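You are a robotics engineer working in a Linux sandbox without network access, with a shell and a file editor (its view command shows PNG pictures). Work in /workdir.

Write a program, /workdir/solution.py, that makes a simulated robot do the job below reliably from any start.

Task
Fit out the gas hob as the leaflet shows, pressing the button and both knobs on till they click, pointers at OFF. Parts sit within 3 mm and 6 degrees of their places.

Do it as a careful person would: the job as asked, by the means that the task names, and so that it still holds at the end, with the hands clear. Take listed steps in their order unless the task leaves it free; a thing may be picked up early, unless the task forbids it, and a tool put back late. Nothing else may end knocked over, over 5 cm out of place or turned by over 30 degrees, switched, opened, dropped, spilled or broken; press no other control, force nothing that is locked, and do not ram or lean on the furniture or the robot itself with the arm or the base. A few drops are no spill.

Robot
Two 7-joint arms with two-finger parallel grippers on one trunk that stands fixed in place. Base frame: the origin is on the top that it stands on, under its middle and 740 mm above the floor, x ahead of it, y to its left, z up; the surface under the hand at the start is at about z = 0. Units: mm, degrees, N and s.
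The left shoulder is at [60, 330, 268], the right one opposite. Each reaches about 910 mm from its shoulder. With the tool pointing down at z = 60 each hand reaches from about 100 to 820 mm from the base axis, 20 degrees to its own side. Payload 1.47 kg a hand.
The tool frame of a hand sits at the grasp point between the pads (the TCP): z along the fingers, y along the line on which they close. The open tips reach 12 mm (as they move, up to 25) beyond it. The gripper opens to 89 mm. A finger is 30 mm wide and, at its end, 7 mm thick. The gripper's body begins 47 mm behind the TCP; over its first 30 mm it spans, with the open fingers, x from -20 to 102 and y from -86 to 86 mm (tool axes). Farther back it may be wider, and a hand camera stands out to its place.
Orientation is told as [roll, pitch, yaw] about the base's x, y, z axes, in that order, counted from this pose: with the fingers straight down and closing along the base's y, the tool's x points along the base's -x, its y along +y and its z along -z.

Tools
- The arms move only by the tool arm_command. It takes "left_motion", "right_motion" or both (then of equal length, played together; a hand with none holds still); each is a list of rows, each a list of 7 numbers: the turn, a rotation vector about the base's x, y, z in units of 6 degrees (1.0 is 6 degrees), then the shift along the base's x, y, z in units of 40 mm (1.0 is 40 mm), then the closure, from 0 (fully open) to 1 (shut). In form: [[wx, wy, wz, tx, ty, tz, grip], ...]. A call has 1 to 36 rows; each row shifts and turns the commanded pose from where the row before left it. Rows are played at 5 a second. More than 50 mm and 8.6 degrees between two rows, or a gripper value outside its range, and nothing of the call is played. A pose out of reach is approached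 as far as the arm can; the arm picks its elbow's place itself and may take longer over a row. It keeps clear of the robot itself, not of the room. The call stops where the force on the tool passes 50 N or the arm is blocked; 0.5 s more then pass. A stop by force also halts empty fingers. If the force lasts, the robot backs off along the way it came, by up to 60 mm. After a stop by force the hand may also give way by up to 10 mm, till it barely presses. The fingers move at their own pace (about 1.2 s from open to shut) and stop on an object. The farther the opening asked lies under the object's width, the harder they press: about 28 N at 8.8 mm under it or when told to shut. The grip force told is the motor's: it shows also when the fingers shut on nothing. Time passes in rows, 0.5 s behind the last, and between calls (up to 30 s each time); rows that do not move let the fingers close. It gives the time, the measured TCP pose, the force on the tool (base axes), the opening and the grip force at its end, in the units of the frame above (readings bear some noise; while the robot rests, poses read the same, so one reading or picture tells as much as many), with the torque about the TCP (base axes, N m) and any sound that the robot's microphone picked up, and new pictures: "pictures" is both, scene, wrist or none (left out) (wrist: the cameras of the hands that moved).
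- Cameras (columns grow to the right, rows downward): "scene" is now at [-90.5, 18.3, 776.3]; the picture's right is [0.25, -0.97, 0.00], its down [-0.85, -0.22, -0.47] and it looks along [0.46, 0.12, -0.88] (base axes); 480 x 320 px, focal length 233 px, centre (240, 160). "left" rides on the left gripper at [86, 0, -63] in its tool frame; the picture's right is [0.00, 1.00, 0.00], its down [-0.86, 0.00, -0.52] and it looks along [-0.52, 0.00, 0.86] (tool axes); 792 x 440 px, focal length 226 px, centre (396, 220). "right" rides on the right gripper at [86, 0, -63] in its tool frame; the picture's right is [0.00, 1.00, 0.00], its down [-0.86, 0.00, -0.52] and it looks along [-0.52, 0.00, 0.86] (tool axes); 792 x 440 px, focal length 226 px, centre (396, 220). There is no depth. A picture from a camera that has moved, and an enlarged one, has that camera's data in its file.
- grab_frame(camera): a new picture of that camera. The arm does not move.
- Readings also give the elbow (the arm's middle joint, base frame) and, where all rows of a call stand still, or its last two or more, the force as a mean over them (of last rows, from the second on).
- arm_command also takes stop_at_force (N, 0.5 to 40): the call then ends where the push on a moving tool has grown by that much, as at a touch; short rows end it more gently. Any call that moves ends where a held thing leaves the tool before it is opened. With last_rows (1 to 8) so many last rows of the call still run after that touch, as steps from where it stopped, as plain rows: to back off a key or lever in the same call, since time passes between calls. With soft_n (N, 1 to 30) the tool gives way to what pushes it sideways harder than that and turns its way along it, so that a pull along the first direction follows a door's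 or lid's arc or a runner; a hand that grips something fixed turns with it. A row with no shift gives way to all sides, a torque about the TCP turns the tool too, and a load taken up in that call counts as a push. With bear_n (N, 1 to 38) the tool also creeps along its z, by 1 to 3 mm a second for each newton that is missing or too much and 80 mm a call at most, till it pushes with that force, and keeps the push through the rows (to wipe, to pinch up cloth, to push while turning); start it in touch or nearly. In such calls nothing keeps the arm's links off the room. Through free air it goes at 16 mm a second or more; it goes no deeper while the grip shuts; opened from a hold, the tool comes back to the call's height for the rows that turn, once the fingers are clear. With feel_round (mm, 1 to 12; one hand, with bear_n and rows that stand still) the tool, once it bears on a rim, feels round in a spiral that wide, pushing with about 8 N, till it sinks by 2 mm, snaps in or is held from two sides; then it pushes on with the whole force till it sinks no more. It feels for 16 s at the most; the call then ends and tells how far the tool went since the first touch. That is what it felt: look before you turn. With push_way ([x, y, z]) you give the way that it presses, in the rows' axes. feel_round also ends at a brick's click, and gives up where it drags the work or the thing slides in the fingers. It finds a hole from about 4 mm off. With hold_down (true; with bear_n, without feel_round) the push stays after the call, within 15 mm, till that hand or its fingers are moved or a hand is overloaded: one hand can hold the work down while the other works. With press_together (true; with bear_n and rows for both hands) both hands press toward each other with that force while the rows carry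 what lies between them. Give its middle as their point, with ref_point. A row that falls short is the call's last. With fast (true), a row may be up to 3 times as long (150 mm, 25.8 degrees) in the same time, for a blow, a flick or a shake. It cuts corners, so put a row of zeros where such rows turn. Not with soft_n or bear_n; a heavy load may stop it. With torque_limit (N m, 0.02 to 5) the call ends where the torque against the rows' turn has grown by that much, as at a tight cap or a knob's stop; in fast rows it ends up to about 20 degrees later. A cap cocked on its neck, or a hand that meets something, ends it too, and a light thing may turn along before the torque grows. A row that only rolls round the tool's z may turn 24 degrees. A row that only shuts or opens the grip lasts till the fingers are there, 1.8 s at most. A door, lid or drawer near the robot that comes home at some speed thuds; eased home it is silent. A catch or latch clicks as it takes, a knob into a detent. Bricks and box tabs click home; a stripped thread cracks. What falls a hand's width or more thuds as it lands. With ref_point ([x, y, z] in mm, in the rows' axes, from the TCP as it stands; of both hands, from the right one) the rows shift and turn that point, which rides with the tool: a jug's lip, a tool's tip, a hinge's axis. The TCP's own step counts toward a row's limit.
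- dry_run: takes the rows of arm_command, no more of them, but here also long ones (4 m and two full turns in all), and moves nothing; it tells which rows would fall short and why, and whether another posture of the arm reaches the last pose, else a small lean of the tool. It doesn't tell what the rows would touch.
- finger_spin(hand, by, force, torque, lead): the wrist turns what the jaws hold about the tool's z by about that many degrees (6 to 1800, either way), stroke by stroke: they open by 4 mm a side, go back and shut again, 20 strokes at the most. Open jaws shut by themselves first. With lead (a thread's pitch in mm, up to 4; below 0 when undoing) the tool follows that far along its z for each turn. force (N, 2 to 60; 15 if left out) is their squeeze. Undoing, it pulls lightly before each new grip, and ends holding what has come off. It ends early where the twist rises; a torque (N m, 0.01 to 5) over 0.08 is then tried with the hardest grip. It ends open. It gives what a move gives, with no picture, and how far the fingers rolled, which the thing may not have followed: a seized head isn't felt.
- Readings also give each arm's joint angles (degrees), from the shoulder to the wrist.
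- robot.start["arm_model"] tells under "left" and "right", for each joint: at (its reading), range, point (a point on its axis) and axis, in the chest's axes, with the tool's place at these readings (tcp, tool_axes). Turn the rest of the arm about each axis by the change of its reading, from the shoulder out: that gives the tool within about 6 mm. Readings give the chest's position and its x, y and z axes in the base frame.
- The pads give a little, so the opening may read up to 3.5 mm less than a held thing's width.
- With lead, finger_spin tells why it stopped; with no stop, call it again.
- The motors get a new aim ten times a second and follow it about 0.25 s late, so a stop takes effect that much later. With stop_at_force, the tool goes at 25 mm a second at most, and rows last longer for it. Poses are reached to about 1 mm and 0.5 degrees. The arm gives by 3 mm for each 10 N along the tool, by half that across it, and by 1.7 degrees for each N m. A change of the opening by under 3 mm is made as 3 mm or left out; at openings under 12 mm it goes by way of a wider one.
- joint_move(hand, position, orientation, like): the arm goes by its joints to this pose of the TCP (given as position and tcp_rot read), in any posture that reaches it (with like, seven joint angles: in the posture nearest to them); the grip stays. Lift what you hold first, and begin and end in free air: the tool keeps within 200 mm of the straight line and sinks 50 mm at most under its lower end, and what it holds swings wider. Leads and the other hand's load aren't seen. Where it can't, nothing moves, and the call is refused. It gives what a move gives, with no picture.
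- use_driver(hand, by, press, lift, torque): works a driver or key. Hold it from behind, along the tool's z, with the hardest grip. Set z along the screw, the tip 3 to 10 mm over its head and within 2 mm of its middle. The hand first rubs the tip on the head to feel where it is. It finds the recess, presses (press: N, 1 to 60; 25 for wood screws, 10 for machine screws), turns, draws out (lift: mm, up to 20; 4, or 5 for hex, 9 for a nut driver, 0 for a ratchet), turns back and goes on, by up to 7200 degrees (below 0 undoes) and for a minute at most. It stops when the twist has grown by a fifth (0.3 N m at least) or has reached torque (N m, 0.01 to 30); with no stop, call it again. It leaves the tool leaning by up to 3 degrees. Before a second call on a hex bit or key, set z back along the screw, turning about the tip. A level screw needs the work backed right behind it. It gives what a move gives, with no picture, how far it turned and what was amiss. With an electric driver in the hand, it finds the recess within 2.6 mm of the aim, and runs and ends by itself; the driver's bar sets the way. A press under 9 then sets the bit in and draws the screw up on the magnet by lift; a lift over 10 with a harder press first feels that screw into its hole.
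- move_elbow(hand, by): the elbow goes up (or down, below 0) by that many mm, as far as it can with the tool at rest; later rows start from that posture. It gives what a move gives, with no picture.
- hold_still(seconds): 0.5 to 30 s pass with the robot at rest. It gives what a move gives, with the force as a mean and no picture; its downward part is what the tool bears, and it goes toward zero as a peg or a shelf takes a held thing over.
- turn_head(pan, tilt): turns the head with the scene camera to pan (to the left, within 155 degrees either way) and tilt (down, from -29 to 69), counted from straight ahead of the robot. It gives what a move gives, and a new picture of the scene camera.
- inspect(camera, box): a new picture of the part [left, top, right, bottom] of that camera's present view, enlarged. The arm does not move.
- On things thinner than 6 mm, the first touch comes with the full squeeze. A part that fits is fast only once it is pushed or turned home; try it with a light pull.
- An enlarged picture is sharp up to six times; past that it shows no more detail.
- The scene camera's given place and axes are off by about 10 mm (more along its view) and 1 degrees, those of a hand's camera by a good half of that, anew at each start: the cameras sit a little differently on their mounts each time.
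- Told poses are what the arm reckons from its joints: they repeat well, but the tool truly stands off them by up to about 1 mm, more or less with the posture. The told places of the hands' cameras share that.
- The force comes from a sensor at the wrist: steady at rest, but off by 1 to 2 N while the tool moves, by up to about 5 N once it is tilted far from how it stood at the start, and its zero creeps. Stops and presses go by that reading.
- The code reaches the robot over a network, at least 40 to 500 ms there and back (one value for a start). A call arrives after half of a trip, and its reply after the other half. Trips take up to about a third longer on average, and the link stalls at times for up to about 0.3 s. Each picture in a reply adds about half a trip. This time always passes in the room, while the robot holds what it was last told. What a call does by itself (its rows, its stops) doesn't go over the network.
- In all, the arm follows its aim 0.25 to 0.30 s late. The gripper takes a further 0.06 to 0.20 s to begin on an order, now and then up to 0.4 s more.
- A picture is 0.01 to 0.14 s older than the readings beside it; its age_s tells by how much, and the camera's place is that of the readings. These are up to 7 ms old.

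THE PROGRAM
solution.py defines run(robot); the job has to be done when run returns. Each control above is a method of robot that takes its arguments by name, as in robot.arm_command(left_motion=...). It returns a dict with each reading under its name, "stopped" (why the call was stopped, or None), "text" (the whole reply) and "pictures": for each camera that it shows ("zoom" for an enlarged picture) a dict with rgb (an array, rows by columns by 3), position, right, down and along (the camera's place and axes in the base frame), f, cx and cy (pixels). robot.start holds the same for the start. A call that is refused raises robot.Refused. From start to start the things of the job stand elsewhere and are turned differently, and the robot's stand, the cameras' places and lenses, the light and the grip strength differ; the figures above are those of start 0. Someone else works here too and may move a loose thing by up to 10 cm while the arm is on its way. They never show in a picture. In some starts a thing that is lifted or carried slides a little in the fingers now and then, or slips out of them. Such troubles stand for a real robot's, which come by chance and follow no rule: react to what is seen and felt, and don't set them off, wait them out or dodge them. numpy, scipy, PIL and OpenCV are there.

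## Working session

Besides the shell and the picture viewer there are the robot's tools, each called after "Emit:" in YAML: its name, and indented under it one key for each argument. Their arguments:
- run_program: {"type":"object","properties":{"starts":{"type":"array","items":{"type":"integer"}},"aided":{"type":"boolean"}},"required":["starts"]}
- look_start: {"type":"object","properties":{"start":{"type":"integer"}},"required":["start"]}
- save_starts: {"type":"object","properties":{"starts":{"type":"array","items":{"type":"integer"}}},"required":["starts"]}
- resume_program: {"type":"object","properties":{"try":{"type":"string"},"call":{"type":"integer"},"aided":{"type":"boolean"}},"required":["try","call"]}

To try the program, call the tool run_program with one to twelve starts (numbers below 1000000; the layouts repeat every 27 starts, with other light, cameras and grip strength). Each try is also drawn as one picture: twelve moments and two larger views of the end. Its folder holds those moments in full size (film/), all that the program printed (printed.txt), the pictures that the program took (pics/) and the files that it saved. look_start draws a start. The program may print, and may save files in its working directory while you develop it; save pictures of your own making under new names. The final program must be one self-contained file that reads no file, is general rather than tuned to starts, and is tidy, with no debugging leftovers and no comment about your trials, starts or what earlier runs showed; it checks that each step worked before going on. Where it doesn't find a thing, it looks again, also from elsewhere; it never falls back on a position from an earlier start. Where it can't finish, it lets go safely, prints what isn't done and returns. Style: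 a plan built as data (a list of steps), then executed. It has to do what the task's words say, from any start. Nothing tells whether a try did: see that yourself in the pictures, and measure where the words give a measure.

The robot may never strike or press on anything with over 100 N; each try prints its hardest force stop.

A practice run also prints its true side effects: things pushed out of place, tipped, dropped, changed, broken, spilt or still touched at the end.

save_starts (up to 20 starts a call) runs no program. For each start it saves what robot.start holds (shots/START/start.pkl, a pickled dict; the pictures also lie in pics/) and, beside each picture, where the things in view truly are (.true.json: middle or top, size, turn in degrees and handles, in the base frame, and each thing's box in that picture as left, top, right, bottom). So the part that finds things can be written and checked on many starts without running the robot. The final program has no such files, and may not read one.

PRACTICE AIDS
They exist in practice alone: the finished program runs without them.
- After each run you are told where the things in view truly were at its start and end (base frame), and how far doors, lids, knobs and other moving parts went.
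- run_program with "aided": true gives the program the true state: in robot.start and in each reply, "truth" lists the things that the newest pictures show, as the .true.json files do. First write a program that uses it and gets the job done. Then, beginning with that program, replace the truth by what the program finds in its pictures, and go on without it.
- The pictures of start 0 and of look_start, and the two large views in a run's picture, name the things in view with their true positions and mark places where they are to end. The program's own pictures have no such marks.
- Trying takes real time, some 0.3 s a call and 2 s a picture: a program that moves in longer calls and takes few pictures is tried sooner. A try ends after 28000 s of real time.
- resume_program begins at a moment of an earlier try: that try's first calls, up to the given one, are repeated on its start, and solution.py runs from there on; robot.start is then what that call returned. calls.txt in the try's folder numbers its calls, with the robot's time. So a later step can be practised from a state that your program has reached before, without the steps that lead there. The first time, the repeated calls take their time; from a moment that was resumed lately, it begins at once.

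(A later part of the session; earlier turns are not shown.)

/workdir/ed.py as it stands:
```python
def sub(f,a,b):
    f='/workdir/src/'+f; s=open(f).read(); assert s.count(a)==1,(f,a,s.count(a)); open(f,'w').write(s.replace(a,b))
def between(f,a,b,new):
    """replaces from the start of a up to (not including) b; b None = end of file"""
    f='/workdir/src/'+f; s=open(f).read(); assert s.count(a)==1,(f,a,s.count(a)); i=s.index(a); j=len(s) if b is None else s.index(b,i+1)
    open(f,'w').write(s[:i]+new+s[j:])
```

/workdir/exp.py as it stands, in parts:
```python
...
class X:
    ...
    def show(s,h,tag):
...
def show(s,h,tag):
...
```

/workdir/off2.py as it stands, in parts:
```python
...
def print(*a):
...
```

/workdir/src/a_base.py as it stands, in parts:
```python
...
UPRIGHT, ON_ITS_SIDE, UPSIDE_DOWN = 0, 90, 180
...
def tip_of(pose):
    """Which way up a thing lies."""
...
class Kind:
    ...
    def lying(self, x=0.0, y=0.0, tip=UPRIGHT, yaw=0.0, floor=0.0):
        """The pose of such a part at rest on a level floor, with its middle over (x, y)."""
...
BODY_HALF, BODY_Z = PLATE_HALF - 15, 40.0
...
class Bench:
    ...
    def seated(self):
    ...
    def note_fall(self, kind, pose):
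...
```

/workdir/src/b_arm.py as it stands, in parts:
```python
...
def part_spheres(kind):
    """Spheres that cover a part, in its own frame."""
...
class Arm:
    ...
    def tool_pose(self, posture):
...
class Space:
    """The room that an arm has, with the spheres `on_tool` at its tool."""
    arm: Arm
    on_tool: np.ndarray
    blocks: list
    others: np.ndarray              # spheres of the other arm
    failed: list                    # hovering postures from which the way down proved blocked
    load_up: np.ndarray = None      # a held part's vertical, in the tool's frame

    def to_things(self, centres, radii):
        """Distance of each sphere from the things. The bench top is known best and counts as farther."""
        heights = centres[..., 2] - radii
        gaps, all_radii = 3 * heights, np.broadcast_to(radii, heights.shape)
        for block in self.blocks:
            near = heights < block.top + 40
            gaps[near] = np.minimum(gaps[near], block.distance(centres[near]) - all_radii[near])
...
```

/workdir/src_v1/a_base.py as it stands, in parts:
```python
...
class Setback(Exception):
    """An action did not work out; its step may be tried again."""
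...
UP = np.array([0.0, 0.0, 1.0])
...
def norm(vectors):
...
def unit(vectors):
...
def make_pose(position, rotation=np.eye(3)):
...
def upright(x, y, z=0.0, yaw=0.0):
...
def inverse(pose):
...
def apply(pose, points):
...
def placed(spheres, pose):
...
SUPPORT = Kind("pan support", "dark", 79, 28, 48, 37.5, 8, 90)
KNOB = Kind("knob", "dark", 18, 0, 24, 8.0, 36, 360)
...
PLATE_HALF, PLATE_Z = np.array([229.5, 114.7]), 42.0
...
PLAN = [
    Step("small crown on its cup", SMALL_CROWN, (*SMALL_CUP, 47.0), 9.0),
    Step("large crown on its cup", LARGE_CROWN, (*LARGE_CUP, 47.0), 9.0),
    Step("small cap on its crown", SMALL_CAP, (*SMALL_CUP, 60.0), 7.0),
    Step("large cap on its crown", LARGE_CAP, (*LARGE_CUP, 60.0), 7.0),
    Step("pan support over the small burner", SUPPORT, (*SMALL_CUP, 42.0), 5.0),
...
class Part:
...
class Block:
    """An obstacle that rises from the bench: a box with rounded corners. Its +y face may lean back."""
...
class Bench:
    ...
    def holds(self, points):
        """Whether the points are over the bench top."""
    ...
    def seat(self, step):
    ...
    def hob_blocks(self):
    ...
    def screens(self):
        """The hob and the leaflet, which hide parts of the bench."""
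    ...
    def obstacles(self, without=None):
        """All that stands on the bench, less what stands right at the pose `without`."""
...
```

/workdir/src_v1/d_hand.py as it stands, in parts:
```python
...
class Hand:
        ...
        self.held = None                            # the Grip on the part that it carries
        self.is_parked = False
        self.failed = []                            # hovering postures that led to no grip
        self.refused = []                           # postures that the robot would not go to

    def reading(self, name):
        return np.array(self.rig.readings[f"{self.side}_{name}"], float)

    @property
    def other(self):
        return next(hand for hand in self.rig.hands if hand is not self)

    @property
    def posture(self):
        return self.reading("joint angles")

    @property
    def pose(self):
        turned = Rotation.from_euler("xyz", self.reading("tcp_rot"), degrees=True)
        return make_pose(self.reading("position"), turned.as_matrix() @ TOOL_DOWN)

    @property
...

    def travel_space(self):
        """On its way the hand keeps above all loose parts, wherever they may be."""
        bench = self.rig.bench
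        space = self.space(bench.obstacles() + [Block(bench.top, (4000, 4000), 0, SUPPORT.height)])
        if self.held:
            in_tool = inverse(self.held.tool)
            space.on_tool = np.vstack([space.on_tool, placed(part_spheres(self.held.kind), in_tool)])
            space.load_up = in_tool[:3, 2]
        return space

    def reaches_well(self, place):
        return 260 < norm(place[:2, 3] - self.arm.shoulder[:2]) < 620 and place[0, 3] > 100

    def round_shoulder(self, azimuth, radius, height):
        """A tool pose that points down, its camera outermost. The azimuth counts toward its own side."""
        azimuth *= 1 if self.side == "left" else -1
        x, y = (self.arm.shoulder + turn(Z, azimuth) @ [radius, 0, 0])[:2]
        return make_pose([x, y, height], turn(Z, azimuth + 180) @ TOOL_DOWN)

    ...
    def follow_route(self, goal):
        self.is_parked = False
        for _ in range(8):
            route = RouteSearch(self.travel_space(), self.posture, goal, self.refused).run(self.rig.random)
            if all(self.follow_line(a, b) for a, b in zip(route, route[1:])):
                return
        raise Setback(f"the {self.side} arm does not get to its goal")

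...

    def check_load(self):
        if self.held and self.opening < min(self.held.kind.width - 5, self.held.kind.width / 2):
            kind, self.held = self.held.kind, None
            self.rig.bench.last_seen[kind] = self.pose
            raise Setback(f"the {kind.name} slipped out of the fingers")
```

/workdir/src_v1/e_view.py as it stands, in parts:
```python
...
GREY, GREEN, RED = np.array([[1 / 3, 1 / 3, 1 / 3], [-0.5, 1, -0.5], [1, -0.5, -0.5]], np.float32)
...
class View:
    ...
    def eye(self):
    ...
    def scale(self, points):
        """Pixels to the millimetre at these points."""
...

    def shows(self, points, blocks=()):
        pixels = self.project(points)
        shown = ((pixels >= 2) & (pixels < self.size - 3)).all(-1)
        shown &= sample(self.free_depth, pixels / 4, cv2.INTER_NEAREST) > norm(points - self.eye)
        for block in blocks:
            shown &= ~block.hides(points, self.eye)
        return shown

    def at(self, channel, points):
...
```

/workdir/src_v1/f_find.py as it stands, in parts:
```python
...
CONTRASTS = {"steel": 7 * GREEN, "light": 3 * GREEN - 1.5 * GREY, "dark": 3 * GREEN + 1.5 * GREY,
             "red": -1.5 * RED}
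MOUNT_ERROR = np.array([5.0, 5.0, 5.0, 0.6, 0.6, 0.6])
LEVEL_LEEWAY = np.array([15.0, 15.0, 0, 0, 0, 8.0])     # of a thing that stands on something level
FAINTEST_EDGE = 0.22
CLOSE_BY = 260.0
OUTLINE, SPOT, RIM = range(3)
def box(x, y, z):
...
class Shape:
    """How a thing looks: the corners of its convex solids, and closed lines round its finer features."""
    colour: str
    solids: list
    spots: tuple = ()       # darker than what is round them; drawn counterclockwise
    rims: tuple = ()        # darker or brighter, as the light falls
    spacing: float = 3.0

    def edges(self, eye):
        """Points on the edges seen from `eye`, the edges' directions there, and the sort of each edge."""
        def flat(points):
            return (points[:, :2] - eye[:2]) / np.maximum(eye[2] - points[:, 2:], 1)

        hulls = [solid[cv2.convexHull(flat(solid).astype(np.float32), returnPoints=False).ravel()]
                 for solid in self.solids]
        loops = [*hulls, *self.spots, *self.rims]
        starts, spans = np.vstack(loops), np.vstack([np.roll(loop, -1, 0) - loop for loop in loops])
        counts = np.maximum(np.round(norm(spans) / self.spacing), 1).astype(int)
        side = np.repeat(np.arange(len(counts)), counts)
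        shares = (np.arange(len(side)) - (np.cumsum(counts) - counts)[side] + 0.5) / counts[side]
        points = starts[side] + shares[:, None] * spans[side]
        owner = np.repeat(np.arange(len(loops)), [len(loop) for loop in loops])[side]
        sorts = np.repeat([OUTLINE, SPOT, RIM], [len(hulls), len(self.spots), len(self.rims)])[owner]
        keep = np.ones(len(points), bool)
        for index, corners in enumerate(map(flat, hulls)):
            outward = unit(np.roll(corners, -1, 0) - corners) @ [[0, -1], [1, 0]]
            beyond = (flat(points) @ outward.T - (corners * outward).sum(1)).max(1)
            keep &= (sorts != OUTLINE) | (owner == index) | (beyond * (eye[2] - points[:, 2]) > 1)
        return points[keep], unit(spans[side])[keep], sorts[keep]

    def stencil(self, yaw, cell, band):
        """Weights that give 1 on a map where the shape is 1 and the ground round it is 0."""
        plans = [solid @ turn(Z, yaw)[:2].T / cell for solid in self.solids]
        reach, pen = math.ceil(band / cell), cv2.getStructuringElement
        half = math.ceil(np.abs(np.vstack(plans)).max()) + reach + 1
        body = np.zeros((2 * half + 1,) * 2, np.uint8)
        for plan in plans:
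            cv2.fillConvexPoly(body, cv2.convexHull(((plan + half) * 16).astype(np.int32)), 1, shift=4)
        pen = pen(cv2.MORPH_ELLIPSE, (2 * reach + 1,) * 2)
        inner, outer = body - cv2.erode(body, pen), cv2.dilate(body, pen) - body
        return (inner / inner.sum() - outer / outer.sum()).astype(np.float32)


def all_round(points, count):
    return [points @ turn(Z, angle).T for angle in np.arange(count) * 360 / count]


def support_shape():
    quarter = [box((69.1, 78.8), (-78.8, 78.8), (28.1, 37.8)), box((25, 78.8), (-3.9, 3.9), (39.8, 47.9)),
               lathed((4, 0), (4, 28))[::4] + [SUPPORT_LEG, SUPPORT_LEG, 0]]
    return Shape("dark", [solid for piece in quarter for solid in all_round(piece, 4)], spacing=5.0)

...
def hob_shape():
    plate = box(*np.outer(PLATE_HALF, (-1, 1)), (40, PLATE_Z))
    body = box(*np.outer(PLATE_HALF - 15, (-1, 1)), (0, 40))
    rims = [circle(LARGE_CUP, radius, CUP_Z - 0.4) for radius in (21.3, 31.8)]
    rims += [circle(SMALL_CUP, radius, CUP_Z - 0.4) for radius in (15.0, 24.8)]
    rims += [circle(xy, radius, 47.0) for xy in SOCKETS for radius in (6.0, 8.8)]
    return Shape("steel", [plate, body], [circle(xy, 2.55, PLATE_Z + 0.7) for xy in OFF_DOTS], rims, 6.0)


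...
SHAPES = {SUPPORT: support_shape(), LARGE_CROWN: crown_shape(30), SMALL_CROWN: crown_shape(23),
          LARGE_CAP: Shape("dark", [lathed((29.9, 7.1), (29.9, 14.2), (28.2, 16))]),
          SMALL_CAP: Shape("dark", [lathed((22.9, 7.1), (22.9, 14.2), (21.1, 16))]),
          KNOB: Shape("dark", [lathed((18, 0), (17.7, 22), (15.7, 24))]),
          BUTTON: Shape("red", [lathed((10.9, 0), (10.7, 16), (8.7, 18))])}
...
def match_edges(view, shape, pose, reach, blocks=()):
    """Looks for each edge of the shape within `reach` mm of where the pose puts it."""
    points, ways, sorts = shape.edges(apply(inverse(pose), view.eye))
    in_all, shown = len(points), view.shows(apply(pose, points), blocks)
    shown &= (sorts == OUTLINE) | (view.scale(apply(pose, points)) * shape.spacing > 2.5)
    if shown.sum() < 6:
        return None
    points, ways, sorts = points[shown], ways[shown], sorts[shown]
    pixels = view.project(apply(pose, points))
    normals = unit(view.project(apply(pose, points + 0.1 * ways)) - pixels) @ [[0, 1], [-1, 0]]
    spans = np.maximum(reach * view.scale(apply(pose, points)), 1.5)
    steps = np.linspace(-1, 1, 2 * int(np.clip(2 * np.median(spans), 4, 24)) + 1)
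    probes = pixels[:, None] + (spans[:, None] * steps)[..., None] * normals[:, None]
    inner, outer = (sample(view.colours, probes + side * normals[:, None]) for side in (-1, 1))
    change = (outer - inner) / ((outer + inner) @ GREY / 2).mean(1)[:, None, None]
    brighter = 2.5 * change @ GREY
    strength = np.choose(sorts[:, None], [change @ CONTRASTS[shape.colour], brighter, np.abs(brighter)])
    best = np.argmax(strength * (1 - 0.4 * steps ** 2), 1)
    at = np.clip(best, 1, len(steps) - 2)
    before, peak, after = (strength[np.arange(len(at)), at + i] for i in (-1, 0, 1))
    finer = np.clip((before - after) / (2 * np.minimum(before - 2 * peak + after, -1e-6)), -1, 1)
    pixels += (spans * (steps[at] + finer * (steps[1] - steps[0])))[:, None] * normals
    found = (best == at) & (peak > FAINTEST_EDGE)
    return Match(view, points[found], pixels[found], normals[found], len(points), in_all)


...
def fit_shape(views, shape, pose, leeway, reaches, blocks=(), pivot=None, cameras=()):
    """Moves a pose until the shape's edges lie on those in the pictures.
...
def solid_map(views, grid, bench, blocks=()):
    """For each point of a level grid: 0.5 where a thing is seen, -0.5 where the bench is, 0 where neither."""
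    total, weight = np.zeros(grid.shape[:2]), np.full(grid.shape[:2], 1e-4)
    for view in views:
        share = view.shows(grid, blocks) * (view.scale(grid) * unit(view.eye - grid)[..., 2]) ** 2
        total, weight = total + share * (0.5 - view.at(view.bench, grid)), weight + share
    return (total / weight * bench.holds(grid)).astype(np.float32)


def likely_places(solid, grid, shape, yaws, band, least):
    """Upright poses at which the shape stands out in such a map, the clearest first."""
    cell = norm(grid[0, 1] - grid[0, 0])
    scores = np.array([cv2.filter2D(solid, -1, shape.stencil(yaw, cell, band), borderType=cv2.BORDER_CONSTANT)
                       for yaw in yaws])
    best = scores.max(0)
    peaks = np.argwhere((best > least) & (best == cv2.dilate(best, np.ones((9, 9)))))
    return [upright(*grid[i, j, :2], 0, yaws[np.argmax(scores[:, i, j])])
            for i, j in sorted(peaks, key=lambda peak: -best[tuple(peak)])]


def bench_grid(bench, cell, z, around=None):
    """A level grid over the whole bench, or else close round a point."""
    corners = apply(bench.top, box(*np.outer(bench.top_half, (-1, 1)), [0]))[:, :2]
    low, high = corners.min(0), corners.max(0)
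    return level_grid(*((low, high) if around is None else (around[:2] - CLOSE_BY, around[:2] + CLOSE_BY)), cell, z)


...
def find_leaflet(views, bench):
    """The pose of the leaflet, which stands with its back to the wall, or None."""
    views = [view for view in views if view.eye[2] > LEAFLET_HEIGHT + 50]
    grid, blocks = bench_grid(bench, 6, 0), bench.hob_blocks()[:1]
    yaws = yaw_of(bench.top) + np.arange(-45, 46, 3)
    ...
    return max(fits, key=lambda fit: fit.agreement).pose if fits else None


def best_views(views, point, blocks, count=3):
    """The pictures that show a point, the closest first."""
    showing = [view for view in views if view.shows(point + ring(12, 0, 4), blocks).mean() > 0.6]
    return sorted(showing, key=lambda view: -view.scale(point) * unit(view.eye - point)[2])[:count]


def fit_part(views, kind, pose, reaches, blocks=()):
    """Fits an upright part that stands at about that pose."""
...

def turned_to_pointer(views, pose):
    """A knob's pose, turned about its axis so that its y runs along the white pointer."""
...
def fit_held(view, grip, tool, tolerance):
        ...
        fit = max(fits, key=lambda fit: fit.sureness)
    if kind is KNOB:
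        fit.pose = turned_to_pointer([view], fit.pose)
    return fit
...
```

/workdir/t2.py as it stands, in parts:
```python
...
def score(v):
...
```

```bash
cd /workdir && python3 - <<'EOF'
from ed import *
F='f_find.py'
sub(F,'''"red": -1.5 * RED}''','''"red": GREY - 1.5 * RED}''')
sub(F,'''FAINTEST_EDGE = 0.22
''','''LEANING_LEEWAY = np.array([15.0, 15.0, 6.0, 12.0, 12.0, 8.0])
FAINTEST_EDGE = 0.22
''')
between(F,'''    spots: tuple = ()''','''    def stencil(''','''    spots: tuple = ()       # darker than what is round them
    rims: tuple = ()        # darker or brighter, as the light falls
    spacing: float = 3.0

    def edges(self, pose, eye):
        """Points on the edges seen from `eye`, the edges' directions there, and the sort of each edge.

        Spots and rims run counterclockwise when seen from the side on which they show.
        """
        def flat(points):
            x, y, z = (apply(pose, points) - eye).T
            return np.c_[x, y].astype(np.float32) / np.maximum(-z, 1).astype(np.float32)[:, None]

        hulls = [solid[cv2.convexHull(flat(solid), returnPoints=False).ravel()] for solid in self.solids]
        spots, rims = ([loop for loop in loops if cv2.contourArea(flat(loop), oriented=True) > 0]
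                       for loops in (self.spots, self.rims))
        loops = hulls + spots + rims
        starts, spans = np.vstack(loops), np.vstack([np.roll(loop, -1, 0) - loop for loop in loops])
        counts = np.maximum(np.round(norm(spans) / self.spacing), 1).astype(int)
        side = np.repeat(np.arange(len(counts)), counts)
        shares = (np.arange(len(side)) - (np.cumsum(counts) - counts)[side] + 0.5) / counts[side]
        points = starts[side] + shares[:, None] * spans[side]
        owner = np.repeat(np.arange(len(loops)), [len(loop) for loop in loops])[side]
        sorts = np.repeat([OUTLINE, SPOT, RIM], [len(hulls), len(spots), len(rims)])[owner]
        keep, depths = np.ones(len(points), bool), eye[2] - apply(pose, points)[:, 2]
        for index, corners in enumerate(map(flat, hulls)):
            outward = unit(np.roll(corners, -1, 0) - corners) @ [[0, -1], [1, 0]]
            beyond = (flat(points) @ outward.T - (corners * outward).sum(1)).max(1)
            keep &= (sorts != OUTLINE) | (owner == index) | (beyond * depths > 1)
        return points[keep], unit(spans[side])[keep], sorts[keep]

''')
sub(F,'''        return (inner / inner.sum() - outer / outer.sum()).astype(np.float32)
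''','''        return (inner / inner.sum() - outer / outer.sum()).astype(np.float32)

    def tracing(self, pose, cell):
        """Weights that give 1 on an edge map where the edges of the shape, seen from above, all show."""
        points, ways, sorts = self.edges(pose, 1000 * UP)
        cells = np.round(apply(pose, points[sorts != SPOT])[:, 1::-1] / cell).astype(int)
        half = np.abs(cells).max()
        weights = np.zeros((2 * half + 1,) * 2, np.complex64)
        weights[tuple((cells + half).T)] = -(ways[sorts != SPOT] @ pose[:3, :3].T @ [1, 1j, 0]) ** 2
        return weights / np.abs(weights).sum()
''')
sub(F,'''(40, PLATE_Z))
    body = box(*np.outer(PLATE_HALF - 15, (-1, 1)), (0, 40))''','''(BODY_Z, PLATE_Z))
    body = box(*np.outer(BODY_HALF, (-1, 1)), (0, BODY_Z))''')
sub(F,'shape.edges(apply(inverse(pose), view.eye))','shape.edges(pose, view.eye)')
between(F,'def likely_places(','def bench_grid(','''def edge_map(views, grid, blocks):
    """For each point of a level grid, the edge seen there as a complex number with twice its angle."""
    total, weight = np.zeros(grid.shape[:2], complex), np.full(grid.shape[:2], 1e-4)
    for view in views:
        share = view.shows(grid, blocks) * view.detail(grid) ** 2
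        along_y, along_x = np.gradient(
            cv2.GaussianBlur(np.log(view.at(view.colours, grid)), (0, 0), 0.8), axis=(0, 1))
        edges = ((along_x + 1j * along_y) ** 2).sum(-1)
        total, weight = total + share * edges / (np.abs(edges) + 0.004), weight + share
    return total / weight


def peaks(scores, grid, least):
    """Where maps of scores peak, as (x, y, index of the best map), the highest first."""
    best = np.max(scores, 0)
    found = np.argwhere((best > least) & (best == cv2.dilate(best, np.ones((9, 9)))))
    return [(*grid[i, j, :2], np.argmax([score[i, j] for score in scores]))
            for i, j in sorted(found, key=lambda peak: -best[tuple(peak)])]


def correlated(values, weights):
    return sum(cv2.filter2D(np.float32(half(values)), -1, np.float32(half(weights)),
                            borderType=cv2.BORDER_CONSTANT)
               for half in (np.real, np.imag) if half(weights).any())


def likely_places(solid, grid, shape, yaws, band, least):
    """Upright poses at which the shape stands out in a solid map, the clearest first."""
    cell = norm(grid[0, 1] - grid[0, 0])
    scores = [correlated(solid, shape.stencil(yaw, cell, band)) for yaw in yaws]
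    return [upright(x, y, 0, yaws[index]) for x, y, index in peaks(scores, grid, least)]


''')
sub(F,'''(view.scale(grid) * unit(view.eye - grid)[..., 2]) ** 2''','''view.detail(grid) ** 2''')
sub(F,'''-view.scale(point) * unit(view.eye - point)[2])''','''-view.detail(point))''')
sub('e_view.py','''    def shows(self''','''    def detail(self, points):
        """The same on a level surface, in the direction in which it is foreshortened."""
        return self.scale(points) * unit(self.eye - points)[..., 2]

    def shows(self''')
sub(F,'bench.hob_blocks()[:1]','bench.hob_blocks()')
between(F,'def fit_part(','def turned_to_pointer','''def fit_part(views, kind, pose, reaches, blocks=(), leeway=LEVEL_LEEWAY):
    """Fits a part that lies at about that pose."""
    fit = fit_shape(views, SHAPES[kind], pose, leeway, reaches, blocks, pivot=make_pose(kind.middle(pose)))
    if kind is KNOB and fit.agreement and tip_of(fit.pose) == UPRIGHT:
        fit.pose = turned_to_pointer(views, fit.pose)
    return fit


''')
sub(F,'''    if kind is KNOB:
        fit.pose = turned_to_pointer([view], fit.pose)''','''    if kind is KNOB:
        fit.pose = turned_to_pointer([view], fit.pose)''')
s=open('src/'+F).read().rstrip('\n')+'''


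def ways_to_lie(kind):
    """Each way up in which a fallen part may lie, the height of its outline then, and its distinct yaws."""
    if kind is SUPPORT:
        return [(UPRIGHT, 36, range(0, 90, 3))]
    return [(UPRIGHT, kind.height - 2, [0]), (UPSIDE_DOWN, kind.height - kind.rim - 1, [0]),
            (ON_ITS_SIDE, 1.3 * kind.radius, range(0, 360, 20))]


def fit_fallen(views, kind, guesses, blocks):
    """Fits of a part that lies level or leans about as one of the guesses says, the likeliest first."""
    def fitted(pose, leeway, doubt):
        fit = fit_part(best_views(views, kind.middle(pose), blocks) or views, kind, pose, (9, 6, 4, 2, 1.5),
                       blocks, leeway)
        fit.agreement -= doubt
        return fit

    fits = sorted((fitted(guess, LEVEL_LEEWAY, 0) for guess in guesses), key=lambda fit: -fit.sureness)
    fits += [fitted(fit.pose, LEANING_LEEWAY, 0.1) for fit in fits[:6]]
    return sorted((fit for fit in fits if fit.is_sure), key=lambda fit: -fit.sureness)


def find_fallen(views, bench, kind):
    """A part of that kind, lying any way up on the bench or the hob, that is not yet known; or None."""
    def is_near(point, part):
        return norm(point - part.middle) < 12

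    blocks, known = bench.screens(), bench.loose + bench.seated()
    guesses = [bench.seat(step) for step in PLAN if step.kind is kind and step not in bench.fitted]
    for floor, (tip, height, yaws) in itertools.product((0, PLATE_Z), ways_to_lie(kind)):
        grid = bench_grid(bench, 2, floor + height, bench.hob[:3, 3] if floor else None)
        edges = edge_map(views, grid, blocks) * bench.holds(grid)
        scores = [correlated(edges, SHAPES[kind].tracing(kind.lying(tip=tip, yaw=yaw), 2)) for yaw in yaws]
        found = [kind.lying(x, y, tip, yaws[index] + about, floor) for x, y, index in peaks(scores, grid, 0.2)
                 for about in ((0, 180) if tip == ON_ITS_SIDE else (0,))]
        guesses += [pose for pose in found if not any(is_near(kind.middle(pose), part) for part in known)][:8]
    for fit in fit_fallen(views, kind, guesses, blocks):
        middle = kind.middle(fit.pose)
        fit.agreement -= 0.1 * sum(is_near(middle, part) for part in bench.misses if part.kind is kind)
        if fit.is_sure and not any(norm(middle - part.middle) < 8 for part in known):
            return Part(kind, fit.pose)
    return None


'''
open('src/'+F,'w').write(s)

# ---------------- hand
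D='d_hand.py'
between(D,'    def reaches_well(','    def round_shoulder','''    def reaches_well(self, spot):
        return 260 < norm(spot - self.arm.shoulder[:2]) < 620 and spot[0] > 100

''')
between(D,'    def travel_space(','    def reaches_well','''    def travel_space(self, goal):
        """On its way the hand keeps above all loose parts, wherever they may be."""
        bench = self.rig.bench
        space = self.space(bench.obstacles() + [Block(bench.top, (4000, 4000), 0, SUPPORT.height)])
        if self.held:
            load = placed(part_spheres(self.held.kind), inverse(self.held.tool))
            space.on_tool = np.vstack([space.on_tool, load])
            up_now, up_then = self.pose[2, :3], self.arm.tool_pose(goal)[2, :3]
            space.load_up = up_then if up_now @ up_then > 0.97 else None
        return space

''')
sub(D,'self.travel_space()','self.travel_space(goal)')
sub(D,'''    @property
    def opening(self):''','''    @property
    def load(self):
        return Part(self.held.kind, self.pose @ inverse(self.held.tool))

    @property
    def opening(self):''')
between(D,'    def check_load(',None,'''    def check_load(self):
        if self.held and ("left the tool" in str(self.rig.readings.get("stopped"))
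                          or self.opening < min(self.held.kind.width - 5, self.held.kind.width * 0.7)):
            part, self.held = self.load, None
            self.rig.bench.note_fall(part.kind, part.pose)
            raise Setback(f"the {part.kind.name} slipped out of the fingers")


''')
sub('b_arm.py','''    load_up: np.ndarray = None      # a held part's vertical, in the tool's frame''','''    load_up: np.ndarray = None      # the direction in the tool's frame that is to stay vertical''')
EOF
grep -n "stopped" runs/022_start5/printed.txt | head -2; python3 -c "
import pickle;s=pickle.load(open('/workdir/shots/0/start.pkl','rb'));print(list(s))"
```

```text
['stopped', 'text', 'time_s', 'left_position', 'left_tcp_rot', 'left_wrist_force', 'left_wrist_torque', 'left_grip_width', 'left_grasp_force', 'left_joint angles', 'left_elbow', 'right_position', 'right_tcp_rot', 'right_wrist_force', 'right_wrist_torque', 'right_grip_width', 'right_grasp_force', 'right_joint angles', 'right_elbow', 'chest position', 'chest axes', 'head pan, tilt', 'pictures', 'arm_model']
```

```bash
cd /workdir && ls && wc -l src/* src_v1/* && cat build.py ed.py anom.sh && cat src/a_base.py
```

```text
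anom.sh
base.py
body.py
build.py
data.py
dry2.py
dryan.py
ed.py
exp.py
head.py
k1.py
kin.py
lay.py
mont.py
off1.py
off2.py
off2d.py
p.py
pics
runs
shots
solution.py
src
src_v1
start0
t.py
t2.py
t3.py
top.py
v
vis.py
x.py
   303 src/a_base.py
   325 src/b_arm.py
   201 src/c_choose.py
   195 src/d_hand.py
    36 src/dev_dry.py
    62 src/dev_log.py
     4 src/dev_surv.py
    17 src/dev_t.py
    52 src/dev_truth.py
   124 src/e_view.py
   401 src/f_find.py
   185 src/g_eyes.py
   219 src/h_work.py
   274 src_v1/a_base.py
   321 src_v1/b_arm.py
   158 src_v1/c_choose.py
   189 src_v1/d_hand.py
    36 src_v1/dev_dry.py
    62 src_v1/dev_log.py
     4 src_v1/dev_surv.py
    17 src_v1/dev_t.py
    52 src_v1/dev_truth.py
   120 src_v1/e_view.py
   321 src_v1/f_find.py
   185 src_v1/g_eyes.py
   219 src_v1/h_work.py
  4082 total
import sys,glob
parts=sorted(f for f in glob.glob('/workdir/src/?_*.py'))+[f'/workdir/src/dev_{n}.py' for n in sys.argv[1:]]
open('/workdir/solution.py','w').write(''.join(open(f).read() for f in parts))
def sub(f,a,b):
    f='/workdir/src/'+f; s=open(f).read(); assert s.count(a)==1,(f,a,s.count(a)); open(f,'w').write(s.replace(a,b))
def between(f,a,b,new):
    """replaces from the start of a up to (not including) b; b None = end of file"""
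    f='/workdir/src/'+f; s=open(f).read(); assert s.count(a)==1,(f,a,s.count(a)); i=s.index(a); j=len(s) if b is None else s.index(b,i+1)
    open(f,'w').write(s[:i]+new+s[j:])
#!/bin/bash
# prints only the unusual lines of the runs given
for d in "$@"; do echo "#### $d"; grep -v "on seat True\|home True\|SLID.* 0\.[6-9][0-9] [01]\.[0-9]*$\|SLID.* 1\.00 [01]\.[0-9]*$\|heard: snap\|sank\|^==\|move \(left\|right\) 0 \[[^]]*\]  $\|^hob \|REFUSED.*no way there" $d/out.txt | cut -c1-${W:-170} | uniq -c | sed 's/^ *1 //'; done
"""Fit out a gas hob: burner crowns, burner caps, pan supports, knobs and spark button.

The robot surveys the bench with its cameras, calibrates them on the hob, builds the plan as a list
of steps and carries these out one by one, checking each by touch, sound and sight.
Units are mm, degrees and N; a pose is a 4 x 4 matrix in the base frame.
"""
import itertools
import math
from dataclasses import dataclass, field

import cv2
import numpy as np
from scipy.ndimage import gaussian_filter1d
from scipy.spatial.distance import cdist
from scipy.spatial.transform import Rotation


class Setback(Exception):
    """An action did not work out; its step may be tried again."""


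class HobMoved(Setback):
    """The bench has to be surveyed anew."""


# ----------------------------------------------------------------------------------------------------
# Geometry

X, Y, Z = range(3)
UP = np.array([0.0, 0.0, 1.0])
TOOL_DOWN = np.diag([-1.0, 1.0, -1.0])
UPRIGHT, ON_ITS_SIDE, UPSIDE_DOWN = 0, 90, 180


def norm(vectors):
    return np.linalg.norm(vectors, axis=-1)


def unit(vectors):
    return vectors / np.maximum(norm(vectors), 1e-9)[..., None]


def wrap(angle, period=360.0):
    return (angle + period / 2) % period - period / 2


def turn(axis, degrees):
    """Rotation matrices about a coordinate axis, for one angle or many."""
    angle = np.radians(np.asarray(degrees, float))
    i, j = (axis + 1) % 3, (axis + 2) % 3
    rotation = np.zeros(angle.shape + (3, 3))
    rotation[..., axis, axis] = 1
    rotation[..., i, i] = rotation[..., j, j] = np.cos(angle)
    rotation[..., j, i], rotation[..., i, j] = np.sin(angle), -np.sin(angle)
    return rotation


def rotation_by(vector):
    return Rotation.from_rotvec(vector, degrees=True).as_matrix()


def make_pose(position, rotation=np.eye(3)):
    pose = np.eye(4)
    pose[:3, :3], pose[:3, 3] = rotation, position
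    return pose


def upright(x, y, z=0.0, yaw=0.0):
    return make_pose([x, y, z], turn(Z, yaw))


def raised(pose, height):
    return make_pose(pose[:3, 3] + height * UP, pose[:3, :3])


def inverse(pose):
    return np.linalg.inv(pose)


def apply(pose, points):
    return np.asarray(points, float) @ pose[:3, :3].T + pose[:3, 3]


def yaw_of(pose):
    return math.degrees(math.atan2(pose[1, 0], pose[0, 0]))


def tip_of(pose):
    """Which way up a thing lies."""
    return 90 * round(math.degrees(math.acos(np.clip(pose[2, 2], -1, 1))) / 90)


def apart(a, b):
    """Horizontal distance between two poses."""
    return float(norm(a[:2, 3] - b[:2, 3]))


def angle_between(a, b):
    return math.degrees(Rotation.from_matrix(a[:3, :3] @ b[:3, :3].T).magnitude())


def ring(radius, z, count=24):
    angles = np.arange(count) * 2 * np.pi / count
    return np.stack([radius * np.cos(angles), radius * np.sin(angles), np.full(count, float(z))], 1)


def placed(spheres, pose):
    return np.c_[apply(pose, spheres[:, :3]), spheres[:, 3]]


def beads(start, end, radius, count):
    """Spheres (x, y, z, radius) strung along a line."""
    return [(*point, radius) for point in np.linspace(start, end, count)]


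# ----------------------------------------------------------------------------------------------------
# The hob, its parts and the plan

@dataclass(frozen=True)
class Kind:
    """A kind of part. Its frame stands on the middle of its foot."""
    name: str
    colour: str
    radius: float       # of the rim, or half the side of a pan support
    rim: float          # height at which the rim begins
    height: float
    tip_height: float   # of the fingertips above the foot, when it is gripped
    width: float        # between the fingers, when it is gripped
    period: float       # it looks the same after this turn; 0 for any turn

    def middle(self, pose):
        return apply(pose, [0, 0, self.height / 2])

    def lying(self, x=0.0, y=0.0, tip=UPRIGHT, yaw=0.0, floor=0.0):
        """The pose of such a part at rest on a level floor, with its middle over (x, y)."""
        middle = [x, y, floor + (self.radius if tip == ON_ITS_SIDE else self.height / 2)]
        return make_pose(middle, turn(Z, yaw) @ turn(Y, tip)) @ upright(0, 0, -self.height / 2)


LARGE_CROWN = Kind("large burner crown", "light", 30, 9, 20, 10.5, 60, 0)
SMALL_CROWN = Kind("small burner crown", "light", 23, 9, 20, 10.5, 46, 0)
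LARGE_CAP = Kind("large burner cap", "dark", 30, 7, 16, 9.0, 60, 0)
SMALL_CAP = Kind("small burner cap", "dark", 23, 7, 16, 9.0, 46, 0)
SUPPORT = Kind("pan support", "dark", 79, 28, 48, 37.5, 8, 90)
KNOB = Kind("knob", "dark", 18, 0, 24, 8.0, 36, 360)
BUTTON = Kind("spark button", "red", 11, 0, 18, 6.0, 22, 0)
ROUND_KINDS = (LARGE_CROWN, SMALL_CROWN, LARGE_CAP, SMALL_CAP, KNOB, BUTTON)
SUPPORT_LEG = 74.0      # the legs stand this far from the middle along both axes
SUPPORT_HOLD = 42.0     # a pan support is taken by one of its bars, this far from the middle

# The hob's x points to its controls and its y from the spindles to their OFF dots.
PLATE_HALF, PLATE_Z = np.array([229.5, 114.7]), 42.0
BODY_HALF, BODY_Z = PLATE_HALF - 15, 40.0
LARGE_CUP, SMALL_CUP, CUP_Z = (-135.0, 0.0), (42.0, 0.0), 56.0
SPINDLES, BUTTON_STEM = ((183.0, 72.0), (183.0, -2.0)), (183.0, -74.0)
OFF_DOTS = ((183.2, 99.4), (183.2, 25.3))
ELECTRODES = ((42, 32), (53, 31), (-135, 39), (-124, 38))
SOCKETS = ((116, 74), (-32, -74), (-61, 74), (-209, -74))

LEAFLET_HALF, LEAFLET_HEIGHT, LEAFLET_LEAN = np.array([210.0, 96.5]), 268.0, 0.48


@dataclass(frozen=True)
class Step:
    """Put one part on its seat, given in the hob's frame; some are then pressed on till they click."""
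    label: str
    kind: Kind
    seat: tuple
    lead: float             # this far above its seat the part first meets the hob
    press: bool = False


PLAN = [
    Step("small crown on its cup", SMALL_CROWN, (*SMALL_CUP, 47.0), 9.0),
    Step("large crown on its cup", LARGE_CROWN, (*LARGE_CUP, 47.0), 9.0),
    Step("small cap on its crown", SMALL_CAP, (*SMALL_CUP, 60.0), 7.0),
    Step("large cap on its crown", LARGE_CAP, (*LARGE_CUP, 60.0), 7.0),
    Step("pan support over the small burner", SUPPORT, (*SMALL_CUP, 42.0), 5.0),
    Step("pan support over the large burner", SUPPORT, (*LARGE_CUP, 42.0), 5.0),
    Step("rear knob, pointer at OFF", KNOB, (*SPINDLES[0], 45.0), 11.0, press=True),
    Step("front knob, pointer at OFF", KNOB, (*SPINDLES[1], 45.0), 11.0, press=True),
    Step("spark button", BUTTON, (*BUTTON_STEM, 45.0), 8.5, press=True),
]


# ----------------------------------------------------------------------------------------------------
# What is known of the bench

@dataclass
class Block:
    """An obstacle: an upright box with rounded corners. Its +y face may lean back."""
    pose: np.ndarray
    half: tuple
    rounding: float
    top: float
    bottom: float = -1000.0
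    lean: float = 0.0

    def sideways(self, points):
        flat = (points[..., :2] - self.pose[:2, 3]) @ self.pose[:2, :2]
        outside = np.abs(flat) - self.half
        if self.lean:
            face = (flat[..., 1] - self.half[1] + self.lean * points[..., 2]) / math.hypot(1, self.lean)
            outside[..., 1] = np.maximum(outside[..., 1], face)
        return norm(np.maximum(outside, 0)) + np.minimum(outside.max(-1), 0) - self.rounding

    def distance(self, points):
        beside = self.sideways(points)
        beyond = np.maximum(points[..., 2] - self.top, self.bottom - points[..., 2])
        inside = np.minimum(np.maximum(beside, beyond), 0)
        return np.hypot(np.maximum(beside, 0), np.maximum(beyond, 0)) + inside

    def hides(self, points, eye, margin=3.0):
        """Whether the block, less its rounding, stands between the eye and the points."""
        faces = np.array([[1, 0, 0], [-1, 0, 0], [0, 1, self.lean], [0, -1, 0], [0, 0, 1], [0, 0, -1]])
        limits = np.r_[np.repeat(self.half, 2) + margin, self.top - 1, margin - self.bottom]
        at_points, at_eye = (apply(inverse(self.pose), p) @ faces.T - limits for p in (points, eye))
        crossing = at_points / np.where(at_points == at_eye, 1e-9, at_points - at_eye)
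        enters = np.where(at_points > 0, np.where(at_eye > 0, 2, crossing), 0).max(-1)
        return enters < np.where((at_points <= 0) & (at_eye > 0), crossing, 1).min(-1)


@dataclass(eq=False)
class Part:
    kind: Kind
    pose: np.ndarray

    @property
    def middle(self):
        return self.kind.middle(self.pose)

    @property
    def block(self):
        kind, (x, y, z), axis = self.kind, self.middle, self.pose[:3, 2]
        top = z + abs(axis[2]) * kind.height / 2 + norm(axis[:2]) * kind.radius
        if kind is SUPPORT:
            return Block(upright(x, y, 0, yaw_of(self.pose)), (kind.radius, kind.radius), 0, top)
        return Block(upright(x, y), (0, 0), kind.radius, top)


@dataclass
class Bench:
    top: np.ndarray = None          # pose of the bench top's middle; its y points away from the wall
    top_half: np.ndarray = None
    hob: np.ndarray = None
    leaflet: np.ndarray = None      # its y points out of the printed face
    loose: list = field(default_factory=list)
    fitted: list = field(default_factory=list)      # the steps whose parts are on their seats
    last_seen: dict = field(default_factory=dict)   # for a kind, where such a part went missing
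    fallen: set = field(default_factory=set)        # the kinds of which a part may lie any way up
    misses: list = field(default_factory=list)      # parts that a close look did not bear out

    def holds(self, points):
        """Whether the points are over the bench top."""
        return (np.abs(apply(inverse(self.top), points)[..., :2]) < self.top_half).all(-1)

    def seat(self, step):
        return self.hob @ upright(*step.seat)

    def seated(self):
        return [Part(step.kind, self.seat(step)) for step in self.fitted]

    def forget(self, part):
        self.last_seen[part.kind] = part.pose
        self.loose = [other for other in self.loose if other is not part]

    def note_fall(self, kind, pose):
        self.last_seen[kind] = pose
        self.fallen.add(kind)

    def still_loose(self, kind):
        """How many parts of a kind have yet to be fitted."""
        return sum(step.kind is kind and step not in self.fitted for step in PLAN)

    def hob_blocks(self):
        return [Block(self.hob, PLATE_HALF, 0, PLATE_Z, BODY_Z), Block(self.hob, BODY_HALF, 0, BODY_Z)]

    def screens(self):
        """The hob and the leaflet, which hide parts of the bench."""
        return self.hob_blocks() + [Block(self.leaflet, LEAFLET_HALF, 0, LEAFLET_HEIGHT, lean=LEAFLET_LEAN)]

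    def obstacles(self, without=None):
        """All that stands on the bench, less the part `without` and what is right under its middle."""
        length, depth = self.top_half
        walls = [Block(self.top @ upright(x, y), half, 0, 4000) for x, y, half in (
            (0, -depth - 500, (4000, 500)), (length + 900, 0, (500, 4000)), (-length - 900, 0, (500, 4000)))]
        if self.hob is None or self.leaflet is None:
            return walls + [Block(self.top, (4000, 4000), 0, LEAFLET_HEIGHT)]
        posts = [(LARGE_CUP, 32, CUP_Z), (SMALL_CUP, 25, CUP_Z), (BUTTON_STEM, 4, 54)]
        posts += [(xy, 3, 57) for xy in SPINDLES] + [(xy, 3.5, 66) for xy in ELECTRODES]
        posts += [(xy, 9, 47) for xy in SOCKETS]
        blocks = [Block(self.hob @ upright(*xy), (0, 0), radius, top) for xy, radius, top in posts]
        blocks += [part.block for part in self.loose + self.seated()]
        if without is not None:
            own = without.block
            blocks = [block for block in blocks if apart(block.pose, own.pose) > 6 or block.top > own.top + 5]
        return walls + self.screens() + blocks

    def carrying_height(self):
        """Height of a carried part's foot: enough to pass over the hob and all that is on it."""
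        return max([66.0] + [step.seat[2] + step.kind.height for step in self.fitted]) + 22
```

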